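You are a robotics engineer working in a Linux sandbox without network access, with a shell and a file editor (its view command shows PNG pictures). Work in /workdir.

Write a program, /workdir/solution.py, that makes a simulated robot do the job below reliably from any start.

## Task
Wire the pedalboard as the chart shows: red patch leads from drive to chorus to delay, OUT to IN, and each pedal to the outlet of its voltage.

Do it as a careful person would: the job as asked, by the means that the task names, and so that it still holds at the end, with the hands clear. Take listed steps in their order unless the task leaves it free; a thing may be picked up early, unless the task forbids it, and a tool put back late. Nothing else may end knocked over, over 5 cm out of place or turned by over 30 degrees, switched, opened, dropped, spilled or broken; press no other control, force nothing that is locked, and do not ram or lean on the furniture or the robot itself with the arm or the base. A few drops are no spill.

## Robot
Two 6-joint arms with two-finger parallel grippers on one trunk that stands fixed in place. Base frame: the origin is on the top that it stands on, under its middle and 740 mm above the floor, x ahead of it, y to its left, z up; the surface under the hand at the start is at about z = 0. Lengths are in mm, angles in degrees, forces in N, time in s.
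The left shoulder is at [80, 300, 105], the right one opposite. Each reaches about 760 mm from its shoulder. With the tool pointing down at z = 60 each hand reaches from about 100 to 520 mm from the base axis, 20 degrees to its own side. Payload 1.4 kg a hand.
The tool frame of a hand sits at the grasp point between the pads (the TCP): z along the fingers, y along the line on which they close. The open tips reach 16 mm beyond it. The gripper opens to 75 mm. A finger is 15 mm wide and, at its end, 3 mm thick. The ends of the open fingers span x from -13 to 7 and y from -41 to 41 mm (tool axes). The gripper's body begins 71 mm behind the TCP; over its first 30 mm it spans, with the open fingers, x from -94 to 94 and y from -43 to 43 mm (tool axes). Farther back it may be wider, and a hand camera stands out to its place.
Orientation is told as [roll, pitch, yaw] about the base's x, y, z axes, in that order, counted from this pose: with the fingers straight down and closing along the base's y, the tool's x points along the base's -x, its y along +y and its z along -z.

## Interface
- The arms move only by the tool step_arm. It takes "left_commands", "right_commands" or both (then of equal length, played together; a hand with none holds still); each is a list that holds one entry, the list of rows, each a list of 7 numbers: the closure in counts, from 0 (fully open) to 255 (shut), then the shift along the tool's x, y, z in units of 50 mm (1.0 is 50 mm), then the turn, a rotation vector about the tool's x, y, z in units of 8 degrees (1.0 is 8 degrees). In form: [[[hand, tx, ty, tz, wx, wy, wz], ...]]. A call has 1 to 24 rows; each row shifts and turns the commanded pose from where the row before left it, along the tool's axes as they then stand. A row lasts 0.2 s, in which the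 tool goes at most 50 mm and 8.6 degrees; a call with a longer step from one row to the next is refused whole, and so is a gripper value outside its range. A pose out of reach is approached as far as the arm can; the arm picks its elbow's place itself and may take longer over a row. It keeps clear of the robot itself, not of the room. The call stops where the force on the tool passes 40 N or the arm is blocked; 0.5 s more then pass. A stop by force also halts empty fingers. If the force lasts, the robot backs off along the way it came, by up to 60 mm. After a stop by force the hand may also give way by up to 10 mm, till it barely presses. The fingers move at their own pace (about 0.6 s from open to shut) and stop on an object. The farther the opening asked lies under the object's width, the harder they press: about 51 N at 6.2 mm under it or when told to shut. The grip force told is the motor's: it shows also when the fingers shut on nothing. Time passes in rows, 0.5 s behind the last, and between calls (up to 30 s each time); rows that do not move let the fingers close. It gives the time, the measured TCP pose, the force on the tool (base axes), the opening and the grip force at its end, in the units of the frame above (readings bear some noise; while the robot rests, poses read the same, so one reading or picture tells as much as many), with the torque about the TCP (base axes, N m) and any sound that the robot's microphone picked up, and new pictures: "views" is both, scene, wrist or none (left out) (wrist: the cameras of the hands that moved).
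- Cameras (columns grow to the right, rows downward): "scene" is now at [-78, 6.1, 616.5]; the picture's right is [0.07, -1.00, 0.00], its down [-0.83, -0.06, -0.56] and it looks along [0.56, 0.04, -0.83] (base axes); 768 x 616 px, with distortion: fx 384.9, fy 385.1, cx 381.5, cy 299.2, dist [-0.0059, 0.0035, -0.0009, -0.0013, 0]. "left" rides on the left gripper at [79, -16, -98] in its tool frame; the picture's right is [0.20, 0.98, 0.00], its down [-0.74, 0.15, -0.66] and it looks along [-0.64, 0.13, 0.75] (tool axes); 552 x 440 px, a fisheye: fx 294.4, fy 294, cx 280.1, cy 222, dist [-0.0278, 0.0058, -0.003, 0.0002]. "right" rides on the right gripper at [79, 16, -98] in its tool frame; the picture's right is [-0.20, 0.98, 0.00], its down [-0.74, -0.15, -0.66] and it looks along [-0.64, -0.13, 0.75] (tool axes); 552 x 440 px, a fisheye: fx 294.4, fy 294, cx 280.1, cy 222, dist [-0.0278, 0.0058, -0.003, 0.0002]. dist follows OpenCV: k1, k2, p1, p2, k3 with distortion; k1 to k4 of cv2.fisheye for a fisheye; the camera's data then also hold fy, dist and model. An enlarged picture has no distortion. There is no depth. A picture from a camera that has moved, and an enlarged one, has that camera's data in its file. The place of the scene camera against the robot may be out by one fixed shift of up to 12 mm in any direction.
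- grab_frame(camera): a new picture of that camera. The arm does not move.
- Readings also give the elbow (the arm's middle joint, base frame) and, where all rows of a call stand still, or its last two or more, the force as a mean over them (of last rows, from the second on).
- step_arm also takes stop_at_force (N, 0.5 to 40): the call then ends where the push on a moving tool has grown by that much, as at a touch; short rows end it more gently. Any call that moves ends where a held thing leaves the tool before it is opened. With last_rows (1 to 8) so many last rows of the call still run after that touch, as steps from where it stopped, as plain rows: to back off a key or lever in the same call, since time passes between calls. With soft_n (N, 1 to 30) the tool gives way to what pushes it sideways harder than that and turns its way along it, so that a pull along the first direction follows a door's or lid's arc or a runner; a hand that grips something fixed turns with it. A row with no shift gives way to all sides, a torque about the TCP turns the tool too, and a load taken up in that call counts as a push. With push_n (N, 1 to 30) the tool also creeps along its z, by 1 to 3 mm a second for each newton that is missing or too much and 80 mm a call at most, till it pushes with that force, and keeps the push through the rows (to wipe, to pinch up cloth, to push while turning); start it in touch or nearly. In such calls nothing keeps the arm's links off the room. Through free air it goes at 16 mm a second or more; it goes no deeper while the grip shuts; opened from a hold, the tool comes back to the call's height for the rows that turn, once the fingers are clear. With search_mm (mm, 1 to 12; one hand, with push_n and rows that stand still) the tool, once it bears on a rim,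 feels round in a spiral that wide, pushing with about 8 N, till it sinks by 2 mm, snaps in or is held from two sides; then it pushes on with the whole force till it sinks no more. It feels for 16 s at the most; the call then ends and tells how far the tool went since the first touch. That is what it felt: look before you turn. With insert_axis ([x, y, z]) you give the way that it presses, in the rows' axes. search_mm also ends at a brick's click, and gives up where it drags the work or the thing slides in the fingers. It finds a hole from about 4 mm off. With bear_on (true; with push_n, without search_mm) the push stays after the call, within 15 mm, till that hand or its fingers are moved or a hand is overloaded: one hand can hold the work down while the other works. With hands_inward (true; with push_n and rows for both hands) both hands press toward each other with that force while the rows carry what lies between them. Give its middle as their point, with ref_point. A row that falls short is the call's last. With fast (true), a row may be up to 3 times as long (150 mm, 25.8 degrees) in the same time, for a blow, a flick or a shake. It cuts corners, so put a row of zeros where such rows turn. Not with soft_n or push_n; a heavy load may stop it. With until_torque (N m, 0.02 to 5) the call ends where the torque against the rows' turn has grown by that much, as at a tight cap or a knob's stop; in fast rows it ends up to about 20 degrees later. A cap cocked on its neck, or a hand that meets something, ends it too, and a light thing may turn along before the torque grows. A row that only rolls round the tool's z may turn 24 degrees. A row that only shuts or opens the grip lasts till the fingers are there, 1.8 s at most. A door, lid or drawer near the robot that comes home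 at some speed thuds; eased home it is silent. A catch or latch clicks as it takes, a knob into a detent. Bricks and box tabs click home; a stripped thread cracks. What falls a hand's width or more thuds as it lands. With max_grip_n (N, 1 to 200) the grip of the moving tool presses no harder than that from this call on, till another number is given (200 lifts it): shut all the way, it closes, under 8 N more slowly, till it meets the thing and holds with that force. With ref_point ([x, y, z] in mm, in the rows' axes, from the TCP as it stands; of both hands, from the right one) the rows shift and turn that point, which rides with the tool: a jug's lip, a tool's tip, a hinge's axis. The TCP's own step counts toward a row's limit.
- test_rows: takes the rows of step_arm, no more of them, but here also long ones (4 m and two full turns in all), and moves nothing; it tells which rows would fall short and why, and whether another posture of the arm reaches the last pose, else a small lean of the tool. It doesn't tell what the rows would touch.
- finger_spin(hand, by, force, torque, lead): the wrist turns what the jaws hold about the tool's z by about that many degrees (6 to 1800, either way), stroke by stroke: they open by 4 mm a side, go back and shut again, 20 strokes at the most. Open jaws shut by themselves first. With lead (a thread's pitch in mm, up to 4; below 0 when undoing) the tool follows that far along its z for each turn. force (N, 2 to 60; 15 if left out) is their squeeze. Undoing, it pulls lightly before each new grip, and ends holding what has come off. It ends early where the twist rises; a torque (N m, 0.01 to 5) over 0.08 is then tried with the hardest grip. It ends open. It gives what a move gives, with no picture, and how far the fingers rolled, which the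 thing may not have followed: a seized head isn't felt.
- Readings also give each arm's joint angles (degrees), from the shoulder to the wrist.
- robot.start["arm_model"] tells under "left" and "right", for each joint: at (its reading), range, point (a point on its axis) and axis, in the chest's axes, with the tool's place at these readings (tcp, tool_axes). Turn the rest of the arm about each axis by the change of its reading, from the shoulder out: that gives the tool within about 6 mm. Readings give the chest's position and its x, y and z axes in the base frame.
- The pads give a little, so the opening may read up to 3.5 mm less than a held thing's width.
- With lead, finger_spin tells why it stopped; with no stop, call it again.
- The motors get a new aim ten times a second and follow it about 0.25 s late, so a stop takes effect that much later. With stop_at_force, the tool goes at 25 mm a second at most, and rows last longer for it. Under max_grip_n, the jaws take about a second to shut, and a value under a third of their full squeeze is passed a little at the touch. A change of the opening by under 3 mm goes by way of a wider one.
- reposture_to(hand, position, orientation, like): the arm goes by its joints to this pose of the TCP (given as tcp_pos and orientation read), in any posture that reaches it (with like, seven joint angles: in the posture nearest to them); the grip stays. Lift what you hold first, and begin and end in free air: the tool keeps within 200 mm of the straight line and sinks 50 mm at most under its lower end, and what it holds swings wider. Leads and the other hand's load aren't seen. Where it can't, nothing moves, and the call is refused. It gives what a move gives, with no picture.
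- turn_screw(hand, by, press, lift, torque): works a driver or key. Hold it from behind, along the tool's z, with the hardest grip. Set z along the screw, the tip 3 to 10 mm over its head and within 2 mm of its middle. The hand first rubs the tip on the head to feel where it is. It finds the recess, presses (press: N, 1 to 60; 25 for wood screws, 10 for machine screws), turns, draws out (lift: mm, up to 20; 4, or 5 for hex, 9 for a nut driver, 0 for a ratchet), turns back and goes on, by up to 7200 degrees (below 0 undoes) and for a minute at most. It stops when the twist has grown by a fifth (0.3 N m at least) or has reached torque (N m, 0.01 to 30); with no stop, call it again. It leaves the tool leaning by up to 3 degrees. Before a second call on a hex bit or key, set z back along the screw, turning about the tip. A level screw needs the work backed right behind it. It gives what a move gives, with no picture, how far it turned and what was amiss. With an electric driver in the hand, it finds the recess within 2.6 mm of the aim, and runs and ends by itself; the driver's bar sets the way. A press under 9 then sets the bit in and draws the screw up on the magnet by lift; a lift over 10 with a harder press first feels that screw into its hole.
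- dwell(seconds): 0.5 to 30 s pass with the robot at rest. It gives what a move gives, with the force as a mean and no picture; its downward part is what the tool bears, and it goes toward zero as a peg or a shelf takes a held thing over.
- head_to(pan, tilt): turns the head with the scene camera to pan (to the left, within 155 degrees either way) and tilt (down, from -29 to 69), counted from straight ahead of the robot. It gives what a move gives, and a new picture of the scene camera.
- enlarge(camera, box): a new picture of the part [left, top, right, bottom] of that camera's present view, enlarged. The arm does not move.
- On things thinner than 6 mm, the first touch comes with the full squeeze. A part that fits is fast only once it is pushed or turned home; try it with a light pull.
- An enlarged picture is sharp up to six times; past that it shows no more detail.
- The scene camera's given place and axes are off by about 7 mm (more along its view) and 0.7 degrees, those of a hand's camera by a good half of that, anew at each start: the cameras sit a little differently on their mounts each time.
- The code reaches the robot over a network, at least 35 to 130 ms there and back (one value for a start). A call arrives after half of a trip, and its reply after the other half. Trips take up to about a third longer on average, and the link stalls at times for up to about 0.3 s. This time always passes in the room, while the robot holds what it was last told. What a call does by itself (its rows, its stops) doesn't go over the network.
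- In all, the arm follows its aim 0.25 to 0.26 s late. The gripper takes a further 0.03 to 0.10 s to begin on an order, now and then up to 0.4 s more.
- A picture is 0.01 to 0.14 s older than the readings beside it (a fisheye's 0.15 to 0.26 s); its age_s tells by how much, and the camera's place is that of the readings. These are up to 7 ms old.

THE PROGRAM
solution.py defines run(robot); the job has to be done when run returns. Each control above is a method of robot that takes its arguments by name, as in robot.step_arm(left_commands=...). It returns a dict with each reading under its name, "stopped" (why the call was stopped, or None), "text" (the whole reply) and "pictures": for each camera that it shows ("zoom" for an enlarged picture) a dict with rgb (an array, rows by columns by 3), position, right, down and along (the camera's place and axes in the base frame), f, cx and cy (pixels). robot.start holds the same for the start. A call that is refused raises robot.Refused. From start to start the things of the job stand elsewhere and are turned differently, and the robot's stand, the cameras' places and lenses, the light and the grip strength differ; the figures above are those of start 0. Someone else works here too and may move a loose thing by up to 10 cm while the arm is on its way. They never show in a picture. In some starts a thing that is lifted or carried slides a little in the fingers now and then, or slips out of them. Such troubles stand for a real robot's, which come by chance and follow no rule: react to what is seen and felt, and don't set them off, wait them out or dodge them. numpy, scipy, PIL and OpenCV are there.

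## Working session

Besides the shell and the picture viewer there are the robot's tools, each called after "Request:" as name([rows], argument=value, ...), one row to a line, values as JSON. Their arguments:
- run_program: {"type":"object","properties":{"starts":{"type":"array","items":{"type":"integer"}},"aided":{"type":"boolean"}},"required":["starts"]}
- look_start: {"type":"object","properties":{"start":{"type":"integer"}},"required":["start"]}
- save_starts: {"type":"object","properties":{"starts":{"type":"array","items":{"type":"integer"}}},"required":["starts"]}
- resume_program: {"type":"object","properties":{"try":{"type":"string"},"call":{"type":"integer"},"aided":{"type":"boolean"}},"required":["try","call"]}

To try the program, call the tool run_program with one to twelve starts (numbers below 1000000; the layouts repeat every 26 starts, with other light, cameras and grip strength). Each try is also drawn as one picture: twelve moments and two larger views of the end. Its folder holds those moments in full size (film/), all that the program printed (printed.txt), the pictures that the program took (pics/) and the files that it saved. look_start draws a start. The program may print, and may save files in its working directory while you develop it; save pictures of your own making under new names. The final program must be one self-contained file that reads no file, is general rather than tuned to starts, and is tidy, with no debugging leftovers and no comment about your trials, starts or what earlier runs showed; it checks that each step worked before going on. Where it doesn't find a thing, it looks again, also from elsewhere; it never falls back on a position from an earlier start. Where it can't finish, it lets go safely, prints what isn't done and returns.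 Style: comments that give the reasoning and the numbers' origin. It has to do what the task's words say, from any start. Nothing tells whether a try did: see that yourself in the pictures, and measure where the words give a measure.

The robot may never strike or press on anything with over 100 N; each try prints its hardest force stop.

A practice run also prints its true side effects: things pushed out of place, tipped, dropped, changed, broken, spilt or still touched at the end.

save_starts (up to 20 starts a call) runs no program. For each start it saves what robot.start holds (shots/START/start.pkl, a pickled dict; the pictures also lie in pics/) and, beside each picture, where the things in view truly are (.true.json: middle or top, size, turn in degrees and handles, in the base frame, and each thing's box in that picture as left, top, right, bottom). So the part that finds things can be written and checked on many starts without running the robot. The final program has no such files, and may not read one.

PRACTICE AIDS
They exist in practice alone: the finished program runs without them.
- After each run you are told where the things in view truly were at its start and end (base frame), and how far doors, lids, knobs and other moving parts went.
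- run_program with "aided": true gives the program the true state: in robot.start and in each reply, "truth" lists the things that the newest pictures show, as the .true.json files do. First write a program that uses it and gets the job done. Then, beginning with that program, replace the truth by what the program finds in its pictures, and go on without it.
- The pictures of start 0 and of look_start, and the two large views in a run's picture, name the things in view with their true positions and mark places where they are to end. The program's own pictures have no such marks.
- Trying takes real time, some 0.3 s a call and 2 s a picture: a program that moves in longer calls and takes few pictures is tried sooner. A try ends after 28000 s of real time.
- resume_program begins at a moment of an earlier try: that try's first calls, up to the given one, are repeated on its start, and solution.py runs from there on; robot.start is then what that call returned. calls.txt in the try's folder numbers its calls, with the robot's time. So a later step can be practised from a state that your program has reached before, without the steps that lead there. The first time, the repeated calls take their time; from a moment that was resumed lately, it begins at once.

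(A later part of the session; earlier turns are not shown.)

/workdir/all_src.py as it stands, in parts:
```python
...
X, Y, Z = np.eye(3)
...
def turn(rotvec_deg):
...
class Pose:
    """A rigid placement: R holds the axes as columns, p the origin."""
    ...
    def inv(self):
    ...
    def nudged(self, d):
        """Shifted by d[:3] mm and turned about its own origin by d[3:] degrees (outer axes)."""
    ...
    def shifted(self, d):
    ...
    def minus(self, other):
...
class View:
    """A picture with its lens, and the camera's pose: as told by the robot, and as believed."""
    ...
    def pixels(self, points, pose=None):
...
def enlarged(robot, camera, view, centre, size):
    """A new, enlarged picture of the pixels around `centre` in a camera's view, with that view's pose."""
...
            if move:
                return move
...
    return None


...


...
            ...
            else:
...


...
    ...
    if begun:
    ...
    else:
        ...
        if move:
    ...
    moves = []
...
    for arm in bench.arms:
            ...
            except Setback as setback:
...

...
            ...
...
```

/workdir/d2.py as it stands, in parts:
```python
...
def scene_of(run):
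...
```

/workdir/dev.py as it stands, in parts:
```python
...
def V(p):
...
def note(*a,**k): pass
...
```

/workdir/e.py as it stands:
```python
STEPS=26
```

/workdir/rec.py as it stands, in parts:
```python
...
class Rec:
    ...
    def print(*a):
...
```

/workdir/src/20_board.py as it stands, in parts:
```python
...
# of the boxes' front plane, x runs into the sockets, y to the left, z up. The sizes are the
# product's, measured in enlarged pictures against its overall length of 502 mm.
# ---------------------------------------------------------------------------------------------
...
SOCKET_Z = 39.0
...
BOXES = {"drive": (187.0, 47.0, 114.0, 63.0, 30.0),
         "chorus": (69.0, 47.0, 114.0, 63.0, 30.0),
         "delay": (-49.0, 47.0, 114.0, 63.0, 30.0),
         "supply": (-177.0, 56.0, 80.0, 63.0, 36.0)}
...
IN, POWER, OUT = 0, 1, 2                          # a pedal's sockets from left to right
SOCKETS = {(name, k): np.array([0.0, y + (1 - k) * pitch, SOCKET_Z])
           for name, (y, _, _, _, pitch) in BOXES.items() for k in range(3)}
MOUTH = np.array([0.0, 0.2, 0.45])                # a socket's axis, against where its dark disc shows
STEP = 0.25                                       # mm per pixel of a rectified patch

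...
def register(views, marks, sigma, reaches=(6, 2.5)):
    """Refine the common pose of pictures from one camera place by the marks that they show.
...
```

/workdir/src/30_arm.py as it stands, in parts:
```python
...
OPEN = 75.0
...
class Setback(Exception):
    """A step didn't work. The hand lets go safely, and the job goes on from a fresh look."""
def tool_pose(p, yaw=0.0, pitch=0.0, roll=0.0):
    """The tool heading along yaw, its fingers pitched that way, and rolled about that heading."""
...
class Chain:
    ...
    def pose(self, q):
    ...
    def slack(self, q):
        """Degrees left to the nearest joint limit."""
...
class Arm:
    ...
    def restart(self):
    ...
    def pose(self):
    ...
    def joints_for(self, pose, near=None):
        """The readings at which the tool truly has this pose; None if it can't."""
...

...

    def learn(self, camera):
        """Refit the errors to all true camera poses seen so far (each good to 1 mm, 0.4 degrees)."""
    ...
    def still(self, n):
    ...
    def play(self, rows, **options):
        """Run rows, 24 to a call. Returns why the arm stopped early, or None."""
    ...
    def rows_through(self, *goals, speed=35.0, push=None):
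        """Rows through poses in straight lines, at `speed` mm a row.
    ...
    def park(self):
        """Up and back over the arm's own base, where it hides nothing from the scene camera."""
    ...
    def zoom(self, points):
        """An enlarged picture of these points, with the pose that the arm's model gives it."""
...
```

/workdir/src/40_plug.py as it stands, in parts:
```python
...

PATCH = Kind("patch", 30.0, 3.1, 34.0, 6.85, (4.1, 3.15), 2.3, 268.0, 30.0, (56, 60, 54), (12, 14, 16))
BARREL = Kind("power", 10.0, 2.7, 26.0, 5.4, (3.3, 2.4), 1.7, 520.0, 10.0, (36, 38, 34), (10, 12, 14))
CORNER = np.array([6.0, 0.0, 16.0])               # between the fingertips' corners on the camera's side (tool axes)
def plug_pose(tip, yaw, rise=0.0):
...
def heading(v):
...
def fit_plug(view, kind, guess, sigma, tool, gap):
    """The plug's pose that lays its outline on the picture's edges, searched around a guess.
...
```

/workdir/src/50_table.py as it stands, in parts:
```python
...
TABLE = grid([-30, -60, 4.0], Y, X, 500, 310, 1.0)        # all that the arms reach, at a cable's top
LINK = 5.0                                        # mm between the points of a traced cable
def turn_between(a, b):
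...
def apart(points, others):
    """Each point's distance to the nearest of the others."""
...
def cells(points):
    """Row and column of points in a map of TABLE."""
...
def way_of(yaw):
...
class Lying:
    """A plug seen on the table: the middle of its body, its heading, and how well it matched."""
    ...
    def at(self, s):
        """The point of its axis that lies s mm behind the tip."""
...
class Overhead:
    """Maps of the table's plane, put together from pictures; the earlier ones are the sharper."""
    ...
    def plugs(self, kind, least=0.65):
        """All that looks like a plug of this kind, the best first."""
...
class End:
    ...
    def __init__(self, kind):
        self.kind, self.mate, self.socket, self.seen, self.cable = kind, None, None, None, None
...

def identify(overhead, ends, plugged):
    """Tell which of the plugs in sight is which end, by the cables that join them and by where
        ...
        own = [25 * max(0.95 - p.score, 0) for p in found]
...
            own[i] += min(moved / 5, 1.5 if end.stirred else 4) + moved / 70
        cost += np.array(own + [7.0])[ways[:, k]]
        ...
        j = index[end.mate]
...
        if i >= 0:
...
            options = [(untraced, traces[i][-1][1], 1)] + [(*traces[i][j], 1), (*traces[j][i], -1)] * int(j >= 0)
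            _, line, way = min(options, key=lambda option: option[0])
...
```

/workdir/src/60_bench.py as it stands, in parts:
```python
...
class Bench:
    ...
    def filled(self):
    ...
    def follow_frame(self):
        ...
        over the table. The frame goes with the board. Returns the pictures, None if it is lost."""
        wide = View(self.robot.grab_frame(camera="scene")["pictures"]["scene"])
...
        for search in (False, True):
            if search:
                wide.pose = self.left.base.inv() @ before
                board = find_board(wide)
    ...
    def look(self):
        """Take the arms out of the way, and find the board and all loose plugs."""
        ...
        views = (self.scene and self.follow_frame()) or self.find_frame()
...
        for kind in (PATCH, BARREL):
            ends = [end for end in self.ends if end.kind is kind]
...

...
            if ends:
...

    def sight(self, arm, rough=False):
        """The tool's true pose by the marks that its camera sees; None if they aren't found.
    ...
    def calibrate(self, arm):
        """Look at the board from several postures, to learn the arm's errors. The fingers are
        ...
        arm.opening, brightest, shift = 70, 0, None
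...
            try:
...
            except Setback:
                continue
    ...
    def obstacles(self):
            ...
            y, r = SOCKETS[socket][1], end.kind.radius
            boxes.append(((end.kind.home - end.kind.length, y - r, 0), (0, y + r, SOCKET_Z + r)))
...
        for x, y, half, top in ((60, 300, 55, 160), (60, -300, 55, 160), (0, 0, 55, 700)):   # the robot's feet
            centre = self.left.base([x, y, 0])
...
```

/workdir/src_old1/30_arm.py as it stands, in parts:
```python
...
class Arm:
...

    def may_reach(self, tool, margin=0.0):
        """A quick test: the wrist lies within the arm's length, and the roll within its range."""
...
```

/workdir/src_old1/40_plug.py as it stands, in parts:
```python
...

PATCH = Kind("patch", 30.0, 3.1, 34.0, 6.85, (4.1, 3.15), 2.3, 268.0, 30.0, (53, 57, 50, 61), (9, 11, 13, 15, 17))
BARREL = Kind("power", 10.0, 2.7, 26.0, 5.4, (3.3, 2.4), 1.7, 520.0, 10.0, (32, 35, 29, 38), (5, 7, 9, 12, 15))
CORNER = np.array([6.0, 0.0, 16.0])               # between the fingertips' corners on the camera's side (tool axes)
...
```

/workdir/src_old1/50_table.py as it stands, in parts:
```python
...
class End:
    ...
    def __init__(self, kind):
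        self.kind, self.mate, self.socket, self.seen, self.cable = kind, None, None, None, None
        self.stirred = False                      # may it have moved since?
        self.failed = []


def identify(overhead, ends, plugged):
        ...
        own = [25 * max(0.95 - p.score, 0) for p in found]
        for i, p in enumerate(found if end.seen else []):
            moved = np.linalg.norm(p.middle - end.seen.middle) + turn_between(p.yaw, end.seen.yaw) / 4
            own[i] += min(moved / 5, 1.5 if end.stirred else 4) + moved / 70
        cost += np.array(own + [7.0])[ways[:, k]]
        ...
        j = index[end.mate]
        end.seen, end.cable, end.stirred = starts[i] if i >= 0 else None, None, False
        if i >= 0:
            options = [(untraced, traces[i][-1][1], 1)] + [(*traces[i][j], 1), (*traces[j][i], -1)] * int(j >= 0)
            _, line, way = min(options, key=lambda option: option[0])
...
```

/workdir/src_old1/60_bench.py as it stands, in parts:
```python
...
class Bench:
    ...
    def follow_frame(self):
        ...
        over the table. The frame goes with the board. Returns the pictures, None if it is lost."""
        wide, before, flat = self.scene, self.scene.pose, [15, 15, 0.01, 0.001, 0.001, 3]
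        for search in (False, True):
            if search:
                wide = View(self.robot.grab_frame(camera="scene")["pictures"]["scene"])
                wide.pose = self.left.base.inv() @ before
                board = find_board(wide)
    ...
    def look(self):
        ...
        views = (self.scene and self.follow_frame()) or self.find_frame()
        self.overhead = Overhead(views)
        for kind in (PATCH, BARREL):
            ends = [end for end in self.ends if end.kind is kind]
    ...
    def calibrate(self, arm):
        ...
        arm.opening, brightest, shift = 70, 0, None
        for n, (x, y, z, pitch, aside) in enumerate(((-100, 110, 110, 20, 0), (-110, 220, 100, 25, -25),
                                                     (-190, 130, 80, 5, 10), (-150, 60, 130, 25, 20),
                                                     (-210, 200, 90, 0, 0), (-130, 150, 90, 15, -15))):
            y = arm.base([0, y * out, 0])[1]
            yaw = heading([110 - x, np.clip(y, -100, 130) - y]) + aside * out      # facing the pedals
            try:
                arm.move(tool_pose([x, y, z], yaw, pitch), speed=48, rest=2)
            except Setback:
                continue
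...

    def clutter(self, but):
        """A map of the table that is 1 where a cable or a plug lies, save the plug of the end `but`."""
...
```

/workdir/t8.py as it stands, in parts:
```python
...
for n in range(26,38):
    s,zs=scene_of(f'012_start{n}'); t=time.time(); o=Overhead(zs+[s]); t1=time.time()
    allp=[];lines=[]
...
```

```bash
cd /workdir; cp -r src src_old1; python - <<'E'
import re
def sub(f,a,b):
    s=open(f).read(); assert a in s,(f,a); open(f,'w').write(s.replace(a,b))
sub('src/40_plug.py','(53, 57, 50, 61), (9, 11, 13, 15, 17)','(56, 60, 54), (12, 14, 16)')
sub('src/40_plug.py','(32, 35, 29, 38), (5, 7, 9, 12, 15)','(36, 38, 34), (10, 12, 14)')
s=open('src/30_arm.py').read()
a=s.index('    def may_reach'); b=s.index('    def learn')
s=s[:a]+'''    def may_take(self, points, yaws, margin=0.0):
        """A quick test of many grips on the table: the wrist, which stands about 30 mm behind a
        grip, lies within the arm's length, and the roll within its range."""
        wrist = points - 30 * way_of(yaws) - self.base(self.chain.points[0])[:2]
        length = np.linalg.norm(wrist, axis=-1)
        return (length > 110) & (length < 520 - margin) & (turn_between(yaws, heading(wrist.T).T) < 125 - margin)

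'''+s[b:]
open('src/30_arm.py','w').write(s)
sub('src/60_bench.py','''        for n, (x, y, z, pitch, aside) in enumerate(((-100, 110, 110, 20, 0), (-110, 220, 100, 25, -25),
                                                     (-190, 130, 80, 5, 10), (-150, 60, 130, 25, 20),
                                                     (-210, 200, 90, 0, 0), (-130, 150, 90, 15, -15))):
            y = arm.base([0, y * out, 0])[1]
            yaw = heading([110 - x, np.clip(y, -100, 130) - y]) + aside * out      # facing the pedals
            try:
                arm.move(tool_pose([x, y, z], yaw, pitch), speed=48, rest=2)
''','''        middle = BOXES["chorus" if arm is self.left else "delay"][0]
        for x, aside, z, yaw, pitch in ((-100, 30, 110, 0, 20), (-110, 120, 100, -25, 20), (-170, 70, 90, 10, 5),
                                        (-140, -20, 130, 15, 25), (-190, 110, 90, -10, 0), (-130, 60, 90, -15, 15)):
            try:
                arm.move(tool_pose([x, middle + aside * out, z], yaw * out, pitch), speed=48, rest=2)
''')
sub('src/60_bench.py','''        self.overhead = Overhead(views)
''','''        self.overhead = Overhead(views + [self.scene])
''')
sub('src/60_bench.py','''        wide, before, flat = self.scene, self.scene.pose, [15, 15, 0.01, 0.001, 0.001, 3]
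        for search in (False, True):
            if search:
                wide = View(self.robot.grab_frame(camera="scene")["pictures"]["scene"])
                wide.pose''','''        wide = View(self.robot.grab_frame(camera="scene")["pictures"]["scene"])
        wide.pose = before = self.scene.pose
        flat = [15, 15, 0.01, 0.001, 0.001, 3]
        for search in (False, True):
            if search:
                wide.pose''')
sub('src/60_bench.py','''    def sight(self, arm, rough=False):''','''    def depths(self):
        """How deep each plug sits in its socket, by six-fold enlargements; None where it is gone."""
        depths, no_hand = {}, Pose(p=-1000 * Z)
        for name, (y, *_) in BOXES.items():
            ends = [end for socket, end in self.filled.items() if socket[0] == name]
            if ends:
                view = enlarged(self.robot, "scene", self.scene, self.scene.pixels([-20, y, SOCKET_Z]), np.array([128, 103]))
                register([view], self.marks, [0.5, 0.5, 0.5, 0.05, 0.05, 0.05], (2.5,))
            for end in ends:
                home = Pose(p=SOCKETS[end.socket] + MOUTH + end.kind.home * X)
                plug, strength = fit_plug(view, end.kind, home, [5, 0.5, 0.5, 1, 1], no_hand, 0)
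                print("   depth", end.socket, round(strength, 2), plug.minus(home))
                depths[end] = plug.p[0] if strength > 0.17 else None
        return depths

    def sight(self, arm, rough=False):''')
sub('src/60_bench.py','''            boxes.append(((end.kind.home - end.kind.length, y - r, 0), (0, y + r, SOCKET_Z + r)))
''','''            boxes.append(((end.kind.home - end.kind.length, y - r, 0), (0, y + r, SOCKET_Z + r)))
            if end.kind is PATCH:                 # its stiff cable stands out before it sinks
                boxes.append(((-110, y - 3, 0), (0, y + 3, SOCKET_Z)))
''')
s=open('src/60_bench.py').read()
s=s[:s.index('    def clutter')].rstrip()+'\n\n\n'
open('src/60_bench.py','w').write(s)
sub('src/20_board.py','STEP = 0.25 ','''MOUTH = np.array([0.0, 0.2, 0.45])                # a socket's axis, against where its dark disc shows
STEP = 0.25 ''')
sub('src/50_table.py','''        self.stirred = False                      # may it have moved since?
        self.failed = []
''','''        self.last, self.stirred = None, False     # where it last lay, and may it have moved since?
        self.tried = []                           # the moves made with it so far
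''')
sub('src/50_table.py','''        for i, p in enumerate(found if end.seen else []):
            moved = np.linalg.norm(p.middle - end.seen.middle) + turn_between(p.yaw, end.seen.yaw) / 4
''','''        for i, p in enumerate(found if end.last else []):
            moved = np.linalg.norm(p.middle - end.last.middle) + turn_between(p.yaw, end.last.yaw) / 4
''')
sub('src/50_table.py','''        end.seen, end.cable, end.stirred = starts[i] if i >= 0 else None, None, False
        if i >= 0:
''','''        end.seen, end.cable = starts[i] if i >= 0 else None, None
        if i >= 0:
            end.last, end.stirred = end.seen, False
''')
E
cat > src/70_hand.py <<'E'
# ---------------------------------------------------------------------------------------------
# What a hand does with a plug or a cable
# ---------------------------------------------------------------------------------------------
HOVER = 24.0                                      # fingertips over the table for a close look: 10 above a plug
CARRY = 85.0                                      # a carried plug's height: well above plugged cables and boxes
FLEX = 0.3                                        # mm that the readings run ahead for each newton of push
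FINGER = 22.5                                     # a finger leaning 20 degrees meets a box this far ahead of CORNER
CABLE_OPENING = 18.0                              # 7 mm a side: the scene camera's and the arm's errors together


def fingers_at(point, yaw, pitch):
    """The tool's pose with its fingertips' corners at this point."""
    tool = tool_pose([0, 0, 0], yaw, pitch)
    return tool.shifted(point - tool(CORNER))


def grip_on(kind, s, pitch, reverse=False):
    """A lying plug's pose in tool axes, with the fingertips on the table s mm behind its tip."""
    return fingers_at(np.zeros(3), 180 * reverse, pitch).inv() @ plug_pose([s, 0, kind.radius], 0)


def opening_for(kind):
    return 2 * kind.radius + 10                   # 5 mm a side: twice the error after a close look


def raised(pose, z):
    return Pose(pose.R, [*pose.p[:2], z])


def go(arm, *goals, **options):
    """A move through free air."""
    stopped = arm.move(*goals, **options)
    if stopped:
        raise Setback(f"the {arm.side} arm was stopped ({stopped})")
    miss = goals[-1].minus(arm.pose)
    if np.linalg.norm(miss[:3]) > 20 or np.linalg.norm(miss[3:]) > 8:
        arm.restart()
        raise Setback(f"the {arm.side} arm fell short")


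def come_over(arm, tool, height):
    """Bring the empty hand to this height above a pose, from well above the knobs."""
    go(arm, raised(tool, 125), tool.shifted(height * Z), speed=45, rest=2)


def check_hold(arm, radius):
    """The pads give about 1.2 mm, so the opening reads that much under the width of what they hold."""
    if not max(0.8, 2 * radius - 3) < arm.gap < 2 * radius + 0.5:
        raise Setback(f"the {arm.side} hand holds {arm.gap:.1f} mm instead of {2 * radius:.1f}")


def close_look(arm, kind, guess, sigma):
    """The plug's pose in an enlarged picture of the hand camera."""
    view = arm.zoom(guess([0 * X, -kind.length * X]))
    plug, strength = fit_plug(view, kind, guess, sigma, arm.pose, arm.gap)
    print("   fit", round(strength, 2), guess.R.T @ (plug(-kind.back * X) - guess(-kind.back * X)), guess.R.T @ plug.minus(guess)[3:])
    note("fit", view=view.pose, kind=kind.name, guess=guess, plug=plug, tool=arm.pose, gap=arm.gap, sigma=sigma)
    if strength < 0.3:
        raise Setback(f"the {kind.name} plug isn't where it should be")
    return plug


def let_go(arm):
    """Open just enough and rise straight up."""
    arm.grip(min(arm.gap + 9, OPEN) if arm.opening == 0 else arm.opening)
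    tool = arm.pose
    arm.move(tool.shifted(20 * Z), raised(tool, max(tool.p[2] + 25, 120)), speed=30, rest=0)


def pick(arm, end, held):
    """Take a lying plug, so that it has the pose `held` in tool axes, and lift it."""
    kind = end.kind
    arm.opening = opening_for(kind)
    come_over(arm, end.seen.pose @ held.inv(), HOVER)
    plug = close_look(arm, kind, end.seen.pose, [5, 5, 2.5, 2, 6])
    middle = plug(-(kind.pin + kind.body / 2) * X)
    tool = Lying(kind, middle, heading(plug.R[:, 0])).pose.shifted((middle[2] - kind.radius) * Z) @ held.inv()
    # Aim 1 mm into the table: the soft joints then rest the fingertips on it with a few newtons.
    end.stirred = end.mate.stirred = True
    go(arm, tool.shifted(HOVER * Z), tool.shifted(-Z), speed=12, free=False)
    print("   down", arm.pose.minus(tool), arm.force)
    arm.grip(0)
    check_hold(arm, kind.radius)
    go(arm, tool.shifted(25 * Z), tool.shifted(CARRY * Z), speed=25, rest=0)
    print("   gap", arm.gap)
    check_hold(arm, kind.radius)


def lay(arm, end, held, spot, via=()):
    """Put the held plug down at a spot, without a drop."""
    tool = spot.pose @ held.inv()
    go(arm, *[plug @ held.inv() for plug in via], tool.shifted(0.7 * CARRY * Z), speed=30, rest=0)
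    check_hold(arm, end.kind.radius)
    arm.move(tool.shifted(10 * Z), tool, speed=15, free=False)
    end.last = spot
    let_go(arm)


def tow(arm, end, tool, goal):
    """Pinch a lead's cable and draw it low over the table, so that the plug follows from under
    whatever lies on it. 15 mm clears other cables and plugs."""
    arm.opening = CABLE_OPENING
    come_over(arm, tool, HOVER)
    end.stirred = end.mate.stirred = True
    go(arm, tool.shifted(-1.5 * Z), speed=12, free=False)
    arm.grip(0)
    print("   cable", arm.gap, arm.pose.minus(tool), arm.force)
    check_hold(arm, end.kind.cable_radius)
    go(arm, tool.shifted(15 * Z), goal.shifted(15 * Z), goal.shifted(3 * Z), speed=16, free=False)
    print("   towed", arm.gap, arm.pose.minus(goal), arm.force)
    let_go(arm)


class Plugging:
    """A plug in the hand on its way into a socket, steered by the hand camera."""

    def __init__(self, bench, arm, end, socket, held):
        self.bench, self.arm, self.end, self.socket, self.held = bench, arm, end, socket, held
        self.kind, self.mouth = end.kind, Pose(p=SOCKETS[socket] + MOUTH)
        self.error = np.zeros(6)                  # the plug's true pose against the arm's model of it

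    def tool_at(self, depth, aside=np.zeros(3)):
        return self.mouth.shifted(depth * X + aside).nudged(-self.error) @ self.held.inv()

    def felt(self):
        """The tip's place against the socket's mouth, by the readings."""
        return (self.arm.pose @ self.held).p + self.error[:3] - self.mouth.p

    def seen(self, learn=False):
        """The same by the camera, which also brings the error up to date."""
        arm, tool = self.arm, self.bench.sight(self.arm)
        if tool is None:
            raise Setback("the hand camera doesn't find the board where it was")
        if learn and np.linalg.norm(tool.p - arm.pose.p) < 8:
            arm.learn(tool @ arm.mount)
        self.error = (tool @ self.held).minus(arm.pose @ self.held)
        print("   tip", (tool @ self.held).minus(self.mouth), arm.force, arm.gap)
        return self.felt()

    def pushing(self, depth, force, speed):
        return self.arm.rows_through(self.tool_at(depth + FLEX * force), speed=speed, push=(force * X, self.held.p))

    def look_at_grip(self):
        """See how the plug really sits in the fingers."""
        arm = self.arm
        check_hold(arm, self.kind.radius)
        self.held = arm.pose.inv() @ close_look(arm, self.kind, arm.pose @ self.held, [3.5, 0.8, 2, 4, 1.5])
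        if -self.held.inv()(CORNER)[0] < self.kind.home + FINGER:
            raise Setback("the grip is too near the tip for the plug to go home")

    def approach(self, via):
        """Come down before the socket, once the board is seen to be still in its place."""
        go(self.arm, *[plug @ self.held.inv() for plug in via], self.tool_at(-25, (CARRY - SOCKET_Z) * Z), rest=2)
        self.seen()
        go(self.arm, self.tool_at(-18), rest=2)

    def enter(self):
        """Set the tip in. With 2 N behind it, its chamfer finds the hole from 2.5 mm off."""
        arm = self.arm
        for _ in range(3):
            self.look_at_grip()
            self.seen(learn=True)
            aside = np.zeros(3)
            for _ in range(3):
                go(arm, self.tool_at(-13, aside), self.tool_at(-4, aside), speed=6)
                miss = self.felt() * [0, 1, 1]
                print("   before", self.felt())
                if np.linalg.norm(miss) < 2.0:
                    break
                aside -= 0.8 * miss               # the same approach ends the same way, so aim off
            arm.play(self.pushing(3.5, 2, 3) + arm.still(2))
            print("   entered", self.felt())
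            if self.felt()[0] > 3:
                return
            go(arm, self.tool_at(-18), speed=8, rest=2, free=False)
        raise Setback(f"the {self.kind.name} plug doesn't enter its socket")

    def press(self):
        """Push till the plug snaps home. The aim sweeps ahead at a steady force, which keeps the
        wrist from bending and jamming the pin. Over 16 N the board would slide."""
        arm, kind, depth = self.arm, self.kind, self.felt()[0]
        self.end.socket, self.end.seen, self.end.home = self.socket, None, False
        for force in kind.forces:
            stopped = arm.play(self.pushing(depth - 1, force, 4) + self.pushing(kind.home + 1, force, 2.2) + arm.still(1))
            heard = arm.heard
            print("   pushed", force, self.felt(), arm.force, arm.heard, stopped)
            arm.play(self.pushing(min(self.felt()[0] - FLEX * force, kind.home), 0, 4) + arm.still(1))
            if "snap" in heard + arm.heard:
                self.end.home = True
                break
            depth = self.seen()[0]
            if depth > kind.home - 0.7:
                self.end.home = True
                break
            if depth < 2:
                self.end.socket = None
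                go(arm, self.tool_at(-18), speed=8, free=False)
                raise Setback(f"the {kind.name} plug stands on the rim")
        let_go(arm)

    def take_again(self, depth):
        """Take hold of a plug that sits part of the way in its socket."""
        arm = self.arm
        arm.opening = opening_for(self.kind)
        come_over(arm, self.tool_at(depth), HOVER)
        self.seen()
        plug = close_look(arm, self.kind, self.tool_at(depth) @ self.held, [4, 1, 1, 2, 2])
        tool = plug @ self.held.inv()
        go(arm, tool.shifted(HOVER * Z), tool, speed=12)
        arm.grip(0)
        check_hold(arm, self.kind.radius)


E
cat > src/80_plan.py <<'E'
# ---------------------------------------------------------------------------------------------
# Weighing moves. Costs are in rough units of risk: 0 is a clean move, 4 is as bad as a move more.
# ---------------------------------------------------------------------------------------------
NEVER = 1000.0
TABLE_X, TABLE_Y = TABLE[..., 0], TABLE[..., 1]


def strain(arm, *tools):
    """What the poses cost an arm: nothing well within its joints' ranges, NEVER beyond them."""
    q, worst = None, 0.0
    for tool in tools:
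        q = arm.joints_for(tool, q)
        if q is None or arm.chain.slack(q) < 4:
            return NEVER
        worst = max(worst, 1 - arm.chain.slack(q) / 15)
    return 2 * worst


def socket_strain(arm, kind, socket, held):
    tool = Pose(p=SOCKETS[socket]) @ held.inv()
    return strain(arm, tool.shifted(kind.home * X), tool.shifted([-27, 0, CARRY - SOCKET_Z]))


def paint(image, points, width, value):
    cv2.polylines(image, [np.stack(cells(points)[::-1], -1)], False, value, int(width))


def distances(taken):
    """From each cell to the nearest taken one; below zero within them."""
    inside, outside = (cv2.distanceTransform(m.astype(np.uint8), cv2.DIST_L2, 3) for m in (taken, ~taken))
    return outside - inside


class Move:
    """Something an arm could do with a loose end: "plug" it in, "carry" it to a spot, or "tow" it."""

    def __init__(self, cost, what, end, arm, **details):
        self.what, self.end, self.arm = what, end, arm
        self.cost = cost + end.tried.count(what) + 2 * end.tried.count((what, arm))    # don't repeat what didn't help
        self.__dict__.update(details)


class Ground:
    """The table as it matters to one loose end: what else lies there, and what can be done with it.

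    socket: where it is to go next, if anywhere. reserved: a map of where it must not lie."""

    def __init__(self, bench, end, socket=None, reserved=False):
        self.bench, self.end, self.kind, self.socket = bench, end, end.kind, socket
        self.takers = [arm for arm in bench.arms if socket is None or any(
            socket_strain(arm, end.kind, socket, grip_on(end.kind, end.kind.grips[0], pitch)) < NEVER for pitch in (20, 30))]
        maps = bench.overhead.maps
        self.things = np.maximum(maps["black"], maps["red"])
        for other in bench.ends:
            if other.socket:                      # the map shows raised cables out of their place
                paint(self.things, SOCKETS[other.socket] - [0 * X, 1.7 * other.kind.length * X], 5, 1)
            elif other.seen:
                paint(self.things, other.seen.at(np.array([4, other.kind.back - 4])), 2 * other.kind.radius, 1)
        self.all = distances(self.things > 0.5)
        self.rub_out(end, 130)
        self.beside = distances(self.things > 0.5)
        # Besides, a plug is hard to take within 45 mm of the board or where it can't be seen.
        self.barred = (maps["hidden"] > 0) | reserved | ((TABLE_X > -30) & (np.abs(TABLE_Y) < 268))
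        self.barred |= (TABLE_X < -320) | (TABLE_Y < -520)

    def rub_out(self, end, length):
        """Take a plug and some length of its cable off the map."""
        if end.seen and not end.socket:
            paint(self.things, end.seen.at(np.array([0, end.kind.length])), 2 * end.kind.radius + 6, 0)
            paint(self.things, end.cable[:int(length / LINK)], 2 * end.kind.cable_radius + 6, 0)

    def awkward(self, free, middles, yaws):
        """How hard plugs lying so would be to take for the socket, given a map of free distances."""
        s = np.linspace(-0.5, 0.5, 5)[:, None, None] * self.kind.length
        cost = np.maximum(0, 28 - free[cells(middles + s * way_of(yaws))].min(0)) / 4
        for arms, lack in ((self.takers, 3), (self.bench.arms, 10)):
            cost += lack * ~np.any([arm.may_take(middles, yaws, 15) for arm in arms], 0)
        return cost

    def crowding(self, s, reverse):
        """What it costs that other things lie where the fingers come down, or across the plug."""
        plug, r = self.end.seen, self.kind.radius
        along, aside = np.meshgrid(s + (1 if reverse else -1) * np.arange(-3, 17.0), np.arange(r + 3.5, r + 11))
        under = max(self.things[cells(plug.at(along) + side * aside[..., None] * way_of(plug.yaw + 90))].mean()
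                    for side in (-1, 1))
        return 25 * under + max(0, r + 7 - self.beside[cells(plug.at(np.arange(4, self.kind.length + 10)))].min())

    def grips(self):
        """The ways to take the plug: cost, arm, its pose in tool axes, and whether it can go into
        a socket when held so."""
        kind, plug = self.kind, self.end.seen
        for reverse, pitch in itertools.product((False, True), (20, 30, 8)):
            options = []
            for s in kind.grips:
                s -= 14 * reverse                 # the pads reach about that far ahead of their corners
                held = grip_on(kind, s, pitch, reverse)
                room = self.bench.room(plug.pose @ held.inv(), opening_for(kind))
                options.append((NEVER if room < 1.5 else
                                self.crowding(s, reverse) + max(0, 6 - room) / 2 + 0.2 * len(options), held))
            cost, held = min(options, key=lambda option: option[0])
            tool = plug.pose @ held.inv()
            for arm in self.bench.arms if cost < NEVER else []:
                total = cost + abs(pitch - 20) / 12 + strain(arm, tool, raised(tool, 125)) + 15 * max(0, 0.88 - plug.score)
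                if total < NEVER:
                    yield total, arm, held, pitch >= 20 and not reverse

    def reach_of_cable(self, points, length):
        """The cost of drawing a point of the lead to these places, with that much cable to its mate."""
        mate = self.end.mate
        if not mate.socket:
            return 0.0
        span = np.linalg.norm(points - SOCKETS[mate.socket][:2] - (self.kind.home - self.kind.length) * X[:2], axis=-1)
        return 50 * np.maximum(0, (span + 20) / length - 0.8)

    def carry(self, cost, arm, held, reverse):
        """The best spot to lay the plug with this grip."""
        kind, plug = self.kind, self.end.seen
        spots = np.array(list(itertools.product(range(-70, -300, -15), range(-440, 300, 15), range(-100, 101, 20))), float)
        middles, yaws = spots[:, :2], spots[:, 2]
        swing = (plug.yaw - yaws + 180) % 360 - 180
        free = distances((self.things > 0.5) | self.barred)
        total = (np.maximum(self.awkward(free, middles, yaws),        # let go, the cable turns it part of the way back
                            self.awkward(free, middles, yaws + np.clip(0.4 * swing, -40, 40)))
                 + np.linalg.norm(middles - plug.middle, axis=1) / 150 + np.abs(swing) / 70
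                 + self.reach_of_cable(middles - (kind.body / 2 + 10) * way_of(yaws), kind.cable)
                 + NEVER * ~arm.may_take(middles, yaws + 180 * reverse, 5))
        for k in np.argsort(total)[:40]:
            spot = Lying(kind, middles[k], yaws[k])
            tool = spot.pose @ held.inv()
            extra = strain(arm, tool, raised(tool, 125))
            if extra < NEVER and self.bench.room(tool, opening_for(kind)) > 12:
                yield Move(cost + 3 + total[k] + extra, "carry", self.end, arm, held=held, spot=spot)
                return

    def tows(self, with_mate=False):
        """The best way to tow the plug by its cable. Like a trailer, the piece from the pinch to
        the plug swings into line with the pull: tan(a / 2) shrinks by e for each of its lengths."""
        end, kind, line = self.end, self.kind, self.end.cable
        self.rub_out(end, kind.cable)
        if with_mate:
            self.rub_out(end.mate, 0)
        free = distances((self.things > 0.5) | self.barred)
        ways, lengths = (a.ravel() for a in np.meshgrid(np.arange(0, 360, 15.0), np.arange(30, 240, 25.0)))
        pulls, options = lengths[:, None] * way_of(ways), []

        def trail(plug, pinch, arc):
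            rod = pinch - plug.middle
            askew = (heading(rod) - ways + 180) % 360 - 180
            swing = np.degrees(2 * np.arctan(np.tan(np.radians(askew / 2)) * np.exp(-lengths / np.linalg.norm(rod)))) - askew
            taut = (np.abs(askew) < 80) & (np.linalg.norm(rod) > 0.8 * (arc + kind.body / 2 + 10))
            middles = np.where(taut[:, None], pinch + pulls - np.linalg.norm(rod) * way_of(heading(rod) + swing), plug.middle)
            return taut, middles, plug.yaw + swing * taut, swing

        for i in range(4, len(line) - 3, 2):
            pinch, yaw, rest = line[i], heading(line[i - 2] - line[i + 2]), kind.cable - i * LINK
            fingers = pinch + np.array([-11, 11])[:, None] * way_of(yaw + 90)
            if self.all[cells(fingers)].min() < 6 or self.all[cells(pinch)] > 1 or (end.mate.socket and rest < 110):
                continue                          # no room, no cable in sight, or it hangs in the air
            taut, middles, yaws, swing = trail(end.seen, pinch, i * LINK)
            cost = (self.awkward(free, middles, yaws) + lengths / 150 + i * LINK / 300 + NEVER * ~taut
                    + self.reach_of_cable(pinch + pulls, rest) + NEVER * self.barred[cells(pinch + pulls)] * (pinch + pulls)[:, 0].clip(-1, 0) ** 0 * 0)
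            if with_mate:
                cost += self.awkward(free, *trail(end.mate.seen, pinch, rest)[1:3])
            for arm, about in itertools.product(self.bench.arms, (0, 180)):
                if arm.may_take(pinch, yaw + about, 8):
                    total = cost + NEVER * ~arm.may_take(pinch + pulls, yaw + about + swing, 8)
                    options += [(total[k], arm, pinch, yaw + about, pulls[k], swing[k], middles[k], yaws[k])
                                for k in np.argsort(total)[:12] if total[k] < NEVER]
        for cost, arm, pinch, yaw, pull, swing, *spot in sorted(options, key=lambda option: option[0])[:150]:
            tools = [fingers_at([*(pinch + t * pull), 0], yaw + t * swing, 5) for t in np.linspace(0, 1, 5)]
            if min(self.bench.room(tool, CABLE_OPENING) for tool in tools) > 6:
                extra = strain(arm, raised(tools[0], 125), tools[0], tools[-1], raised(tools[-1], 125))
                if extra < NEVER:
                    yield Move(3.5 + cost + extra, "tow", end, arm, tool=tools[0], goal=tools[-1], spot=Lying(kind, *spot))
                    return

    def moves(self):
        """All that is worth weighing for this end."""
        moves, grips = [], sorted(self.grips(), key=lambda grip: grip[0])
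        for cost, arm, held, forward in grips:
            if forward and self.socket:
                cost += socket_strain(arm, self.kind, self.socket, held)
                if cost < NEVER:
                    moves.append(Move(cost, "plug", self.end, arm, held=held, socket=self.socket))
        if not moves or min(move.cost for move in moves) > 3:
            best = {}
            for cost, arm, held, _ in grips:
                best.setdefault((arm, held.R[0, 0] > 0), (cost, arm, held))
            for (_, reverse), grip in best.items():
                moves += self.carry(*grip, reverse)
            moves += self.tows()
        return moves


E
sed -i 's/ + NEVER \* self.barred\[cells(pinch + pulls)\] \* (pinch + pulls)\[:, 0\].clip(-1, 0) \*\* 0 \* 0)/)/' src/80_plan.py
rm src/80_job.py; cat > src/90_job.py <<'E'
# ---------------------------------------------------------------------------------------------
# The job
# ---------------------------------------------------------------------------------------------
# The chart: patch leads from OUT to IN; the supply's outlets are 12 V, 18 V and 9 V from the left,
# and drive, chorus and delay take 9 V, 12 V and 18 V. The longest run of power comes first, so
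# that no other fixed cable can take up its slack.
CHART = [(PATCH, ("drive", OUT), ("chorus", IN)), (PATCH, ("chorus", OUT), ("delay", IN)),
         (BARREL, ("supply", 2), ("drive", POWER)), (BARREL, ("supply", 0), ("chorus", POWER)),
         (BARREL, ("supply", 1), ("delay", POWER))]
PATCH_ZONE = TABLE_Y > -60                        # where the red leads are handled, and end as loops
FIRST_LOOP = (TABLE_Y > 75) | ((TABLE_X > -150) & (TABLE_Y > -30))     # the same for the first of them


def lies_in(zone, end):
    return end.seen is not None and zone[cells(end.seen.at(np.array([0, end.kind.length])))].any()


def cheapest(moves):
    return min(moves, key=lambda move: move.cost, default=None)


def make_room(bench, loose):
    """A move that gets plugs out of where a red loop is going to cover them, if one is needed."""
    reds = [end for end in loose if end.kind is PATCH]
    for end in sorted((end for end in loose if reds and end.kind is BARREL and lies_in(PATCH_ZONE, end)),
                      key=lambda end: end.seen.middle[1]):
        if end.tried.count("tow") + end.mate.tried.count("tow") < 3:
            move = cheapest(Ground(bench, end, None, PATCH_ZONE).tows(lies_in(PATCH_ZONE, end.mate)))
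            if move:
                return move
    if len(reds) == 4 and all(end.seen for end in reds):
        second = min(reds, key=lambda end: (end.seen.middle + end.mate.seen.middle) @ [1, 1])
        lead = [end for end in (second, second.mate) if lies_in(FIRST_LOOP, end)]
        if len(second.tried + second.mate.tried) < 6:
            return cheapest(move for end in lead for move in Ground(bench, end, None, FIRST_LOOP).moves())
    return None


def wraps(end, socket, loose):
    """How many loose leads this one might get wound round: those that cross its cable, and
    that its plug has to pass over on the way to the socket."""
    way = np.linspace(end.seen.middle, SOCKETS[socket][:2] - 40 * X[:2], 40)
    return sum(apart(other.cable, end.cable).min() < 5 and apart(other.cable, way).min() < 15 for other in loose
               if other not in (end, end.mate) and other.seen and other.kind is end.kind) / 2


def first_ends(bench, kind, socket, other_socket, loose):
    """The ends with which to begin a connection, each with what speaks against it."""
    for end in loose:
        if end.kind is kind and end.seen and not end.mate.socket:
            mate = end.mate.seen or end.seen
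            if kind is PATCH:                     # the left plug of a U goes to the left socket, so that
                crossed = (mate.middle - end.seen.middle) @ way_of(end.seen.yaw + 90) > 0      # its mate stays free
                yield end, 12 * crossed + 12 * (not lies_in(FIRST_LOOP, end) and not bench.filled) - end.seen.middle[0] / 100
            else:
                yield end, (np.linalg.norm(mate.middle - SOCKETS[other_socket][:2]) / 150 + 3 * wraps(end, socket, loose)
                            + np.linalg.norm(end.seen.middle - SOCKETS[socket][:2]) / 300 + 4 * (end.mate.seen is None))


def next_move(bench):
    """The best move towards the chart's first open connection; None if there is none to be seen."""
    loose = [end for end in bench.ends if not end.socket]
    kind, *sockets = next(link for link in CHART if any(socket not in bench.filled for socket in link[1:]))
    begun = [bench.filled[socket] for socket in sockets if socket in bench.filled]
    if begun:
        socket = next(socket for socket in sockets if socket not in bench.filled)
        choices = [(begun[0].mate, 0.0)] if begun[0].mate.seen else []
    else:
        move = make_room(bench, loose)
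        if move:
            return move
        socket, choices = sockets[0], sorted(first_ends(bench, kind, *sockets, loose), key=lambda choice: choice[1])
    moves = []
    for end, against in choices:
        if not moves or against < cheapest(moves).cost:
            for move in Ground(bench, end, socket).moves():
                move.cost += against
                moves.append(move)
    return cheapest(moves)


def way_to(end, goal):
    """Plug poses to pass on the way from the table to a point. A plug from beside the board goes
    round the corner rather than drag its cable over the boxes."""
    x, y = end.seen.middle
    return [plug_pose([-50, y, CARRY], end.seen.yaw)] if x > -20 else []


def perform(bench, move):
    end, arm = move.end, move.arm
    end.tried += [move.what, (move.what, arm)]
    print("STEP", move.what, bench.ends.index(end), end.seen.middle, round(end.seen.yaw), arm.side, "cost", round(move.cost, 1),
          move.socket if move.what == "plug" else (move.spot.middle.round().tolist(), round(move.spot.yaw)),
          (move.tool(CORNER)[:2].round().tolist(), move.goal(CORNER)[:2].round().tolist()) if move.what == "tow" else
          ("pitch", round(np.degrees(np.arcsin(move.held.R[2, 0]))), "rev" * bool(move.held.R[0, 0] > 0)))
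    if move.what == "tow":
        tow(arm, end, move.tool, move.goal)
        end.last = move.spot
        return
    origin = end.seen
    pick(arm, end, move.held)
    try:
        if move.what == "carry":
            lay(arm, end, move.held, move.spot, way_to(end, None))
            return
        via = way_to(end, None)
        if end.kind is PATCH and not end.mate.socket:             # drag the mate out to the free side
            via.append(Pose(p=SOCKETS[move.socket] + [-50, -95, 40]))
        plugging = Plugging(bench, arm, end, move.socket, move.held)
        plugging.approach(via)
        plugging.enter()
        plugging.press()
    except Setback:
        if arm.opening == 0 and arm.gap > 3 and not end.socket:   # put it back where it came from
            back = (arm.pose @ move.held).shifted(-20 * X)
            lay(arm, end, move.held, origin, [back, raised(back, CARRY)])
        raise


def hands_off(bench):
    """After a setback: lower what a hand still holds, let go and rise."""
    for arm in bench.arms:
        if not arm.parked:
            tip = arm.pose(CORNER)
            try:
                if arm.opening == 0 and arm.gap > 0.8 and tip[2] > 20 and tip[0] < -45:
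                    arm.move(arm.pose.shifted((5 - tip[2]) * Z), speed=20, free=False)
                let_go(arm)
            except Setback as setback:
                print("SETBACK2", setback)


def reseat(bench):
    """Check all plugged ends, and push home the first that isn't. Returns whether all were home."""
    for end, depth in bench.depths().items():
        if depth is None:
            end.socket = None
            return False
        if depth < end.kind.home - (3.0 if end.home else 1.5):
            held = grip_on(end.kind, end.kind.grips[0], 20)
            arm = min(bench.arms, key=lambda arm: socket_strain(arm, end.kind, end.socket, held))
            print("STEP reseat", end.socket, depth)
            plugging = Plugging(bench, arm, end, end.socket, held)
            plugging.take_again(depth)
            plugging.press()
            return False
    return True


def run(robot):
    bench = Bench(robot)
    bench.look()
    for arm in bench.arms:
        bench.calibrate(arm)
        arm.park()
    for _ in range(STEPS):
        note("look", bench=bench)
        try:
            if all(end.socket for end in bench.ends) or not all(end.home for end in bench.filled.values()):
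                if reseat(bench):
                    for end in bench.filled.values():
                        end.home = True
                    if len(bench.filled) == len(bench.ends):
                        print("DONE")
                        break
            else:
                move = next_move(bench)
                if move is None:
                    print("STUCK")
                    break
                perform(bench, move)
        except Setback as setback:
            print("SETBACK", setback)
            hands_off(bench)
        bench.look()
    note("look", bench=bench)
E
sed -i 's/        self.tried = \[\]  /        self.home = False                         # is it known to sit all the way in its socket?\n        self.tried = []  /' src/50_table.py; sed -i '/^MOUTH/d' src/70_hand.py; echo STEPS=26 > e.py; sh mk.sh
cat > t11.py <<'E'
from d2 import *
import time
class Fake:
    def __init__(s,start): s.start=start
def bench_of(run):
    log=loadlog(run); st=log[0][2]; st=dict(st,pictures={c:dict(p,rgb=cv2.imread(p['file'])[:,:,::-1]) for c,p in st['pictures'].items()})
    b=Bench(Fake(st)); s,zs=scene_of(run); b.scene=s
    board=(s.pose@s.told.inv()).inv()
    for arm in b.arms: arm.base=Pose(turn(heading(board.R[:,0])*Z),board.p*[1,1,0]).inv()
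    b.overhead=Overhead(zs+[s])
    for kind in (PATCH,BARREL): identify(b.overhead,[e for e in b.ends if e.kind is kind],{})
    return b
def desc(b,m):
    if m is None: return None
    e=m.end
    return (m.what,b.ends.index(e),e.seen.middle.round().tolist(),round(e.seen.yaw),m.arm.side[0],round(float(m.cost),1),m.socket if m.what=='plug' else (m.spot.middle.round().tolist(),round(m.spot.yaw)),(m.tool(CORNER)[:2].round().tolist(),m.goal(CORNER)[:2].round().tolist()) if m.what=='tow' else '')
if __name__=='__main__':
  for n in range(26,38):
    b=bench_of(f'012_start{n}'); t=time.time(); print(n,desc(b,next_move(b)),round(time.time()-t,1))
    for e in b.ends[4:]: e.tried=['tow']*3
    print('     ',desc(b,next_move(b)))
    for e in b.ends[:4]: e.tried=['x']*3
    print('     ',desc(b,next_move(b)))
E
python t11.py
```

```text
26 ('tow', 7, [-167.0, -78.0], 82, 'l', 5.3, ([-184.0, -128.0], 67), ([-174.0, -120.0], [-201.0, -168.0])) 0.0
      ('carry', 0, [-165.0, 167.0], -62, 'l', 4.1, ([-205.0, 10.0], -60), '')
      ('plug', 0, [-165.0, 167.0], -62, 'l', 1.6, ('drive', 2), '')
27 ('tow', 7, [-129.0, -61.0], 93, 'r', 4.7, ([-128.0, -114.0], 96), ([-133.0, -329.0], [-119.0, -383.0])) 0.1
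      ('carry', 2, [-214.0, 126.0], -84, 'l', 3.9, ([-220.0, 10.0], -80), '')
      ('tow', 0, [-41.0, 190.0], -104, 'l', 5.1, ([-62.0, 287.0], -92), ([-54.0, 335.0], [-106.0, 426.0]))
28 ('tow', 4, [-176.0, -57.0], 103, 'r', 5.0, ([-159.0, -136.0], 104), ([-124.0, -304.0], [-103.0, -381.0])) 0.1
      ('carry', 3, [-175.0, 120.0], -53, 'l', 4.1, ([-235.0, 10.0], -60), '')
      ('plug', 0, [-48.0, 167.0], -91, 'l', 0.5, ('drive', 2), '')
29 ('tow', 8, [-67.0, -9.0], 91, 'r', 5.7, ([-91.0, -134.0], 71), ([-67.0, -263.0], [-177.0, -373.0])) 0.1
      ('carry', 0, [-137.0, 103.0], -64, 'l', 3.8, ([-205.0, 10.0], -60), '')
      ('plug', 0, [-137.0, 103.0], -64, 'l', 1.4, ('drive', 2), '')
30 ('tow', 9, [-73.0, -22.0], 115, 'r', 30.3, ([-80.0, -124.0], 99), ([-65.0, -93.0], [-92.0, -194.0])) 0.1
      ('carry', 2, [-216.0, 111.0], -76, 'r', 3.7, ([-220.0, 10.0], -80), '')
      ('plug', 3, [-177.0, 124.0], -76, 'l', 1.8, ('drive', 2), '')
31 ('tow', 8, [-32.0, -43.0], 80, 'r', 5.1, ([-63.0, -144.0], 81), ([-113.0, -301.0], [-140.0, -402.0])) 0.0
      ('carry', 2, [-204.0, 87.0], -89, 'l', 3.7, ([-205.0, 10.0], -80), '')
      ('tow', 0, [-41.0, 139.0], -102, 'l', 5.1, ([-64.0, 237.0], -90), ([-57.0, 281.0], [-109.0, 372.0]))
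32 ('tow', 6, [-82.0, -67.0], 103, 'r', 6.7, ([-94.0, -166.0], 70), ([-25.0, -313.0], [-181.0, -403.0])) 0.1
      ('carry', 2, [-211.0, 175.0], -116, 'l', 9.3, ([-220.0, 25.0], 20), '')
      ('plug', 0, [-59.0, 223.0], -82, 'l', 1.3, ('drive', 2), '')
33 ('tow', 6, [-102.0, -63.0], 64, 'r', 5.1, ([-86.0, -153.0], 116), ([-121.0, -100.0], [-69.0, -191.0])) 0.1
      ('carry', 3, [-207.0, 97.0], -90, 'l', 4.6, ([-265.0, 10.0], -100), '')
      ('plug', 2, [-167.0, 96.0], -90, 'l', 2.5, ('drive', 2), '')
34 ('carry', 0, [-150.0, 49.0], -69, 'l', 4.8, ([-130.0, -95.0], -80), '') 0.2
      ('carry', 0, [-150.0, 49.0], -69, 'l', 4.8, ([-130.0, -95.0], -80), '')
      ('plug', 3, [-47.0, 74.0], -83, 'l', 0.8, ('drive', 2), '')
35 ('tow', 4, [-170.0, -65.0], 107, 'r', 5.8, ([-159.0, -117.0], 104), ([-114.0, -311.0], [-114.0, -366.0])) 0.1
      ('carry', 3, [-108.0, 118.0], -98, 'l', 4.2, ([-205.0, 10.0], -100), '')
      ('plug', 3, [-108.0, 118.0], -98, 'l', 1.2, ('drive', 2), '')
36 ('tow', 7, [-131.0, 23.0], 122, 'r', 42.5, ([-74.0, -146.0], 106), ([-109.0, -14.0], [-63.0, -188.0])) 0.1
      ('carry', 0, [-119.0, 229.0], -84, 'l', 6.1, ([-190.0, 10.0], -80), '')
      ('plug', 0, [-119.0, 229.0], -84, 'l', 2.6, ('drive', 2), '')
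37 ('tow', 7, [-143.0, -43.0], 87, 'r', 6.1, ([-157.0, -127.0], 73), ([-152.0, -294.0], [-227.0, -368.0])) 0.1
      ('carry', 2, [-196.0, 151.0], -117, 'r', 4.2, ([-220.0, 10.0], -100), '')
      ('plug', 1, [-101.0, 122.0], -93, 'l', 1.0, ('drive', 2), '')
```

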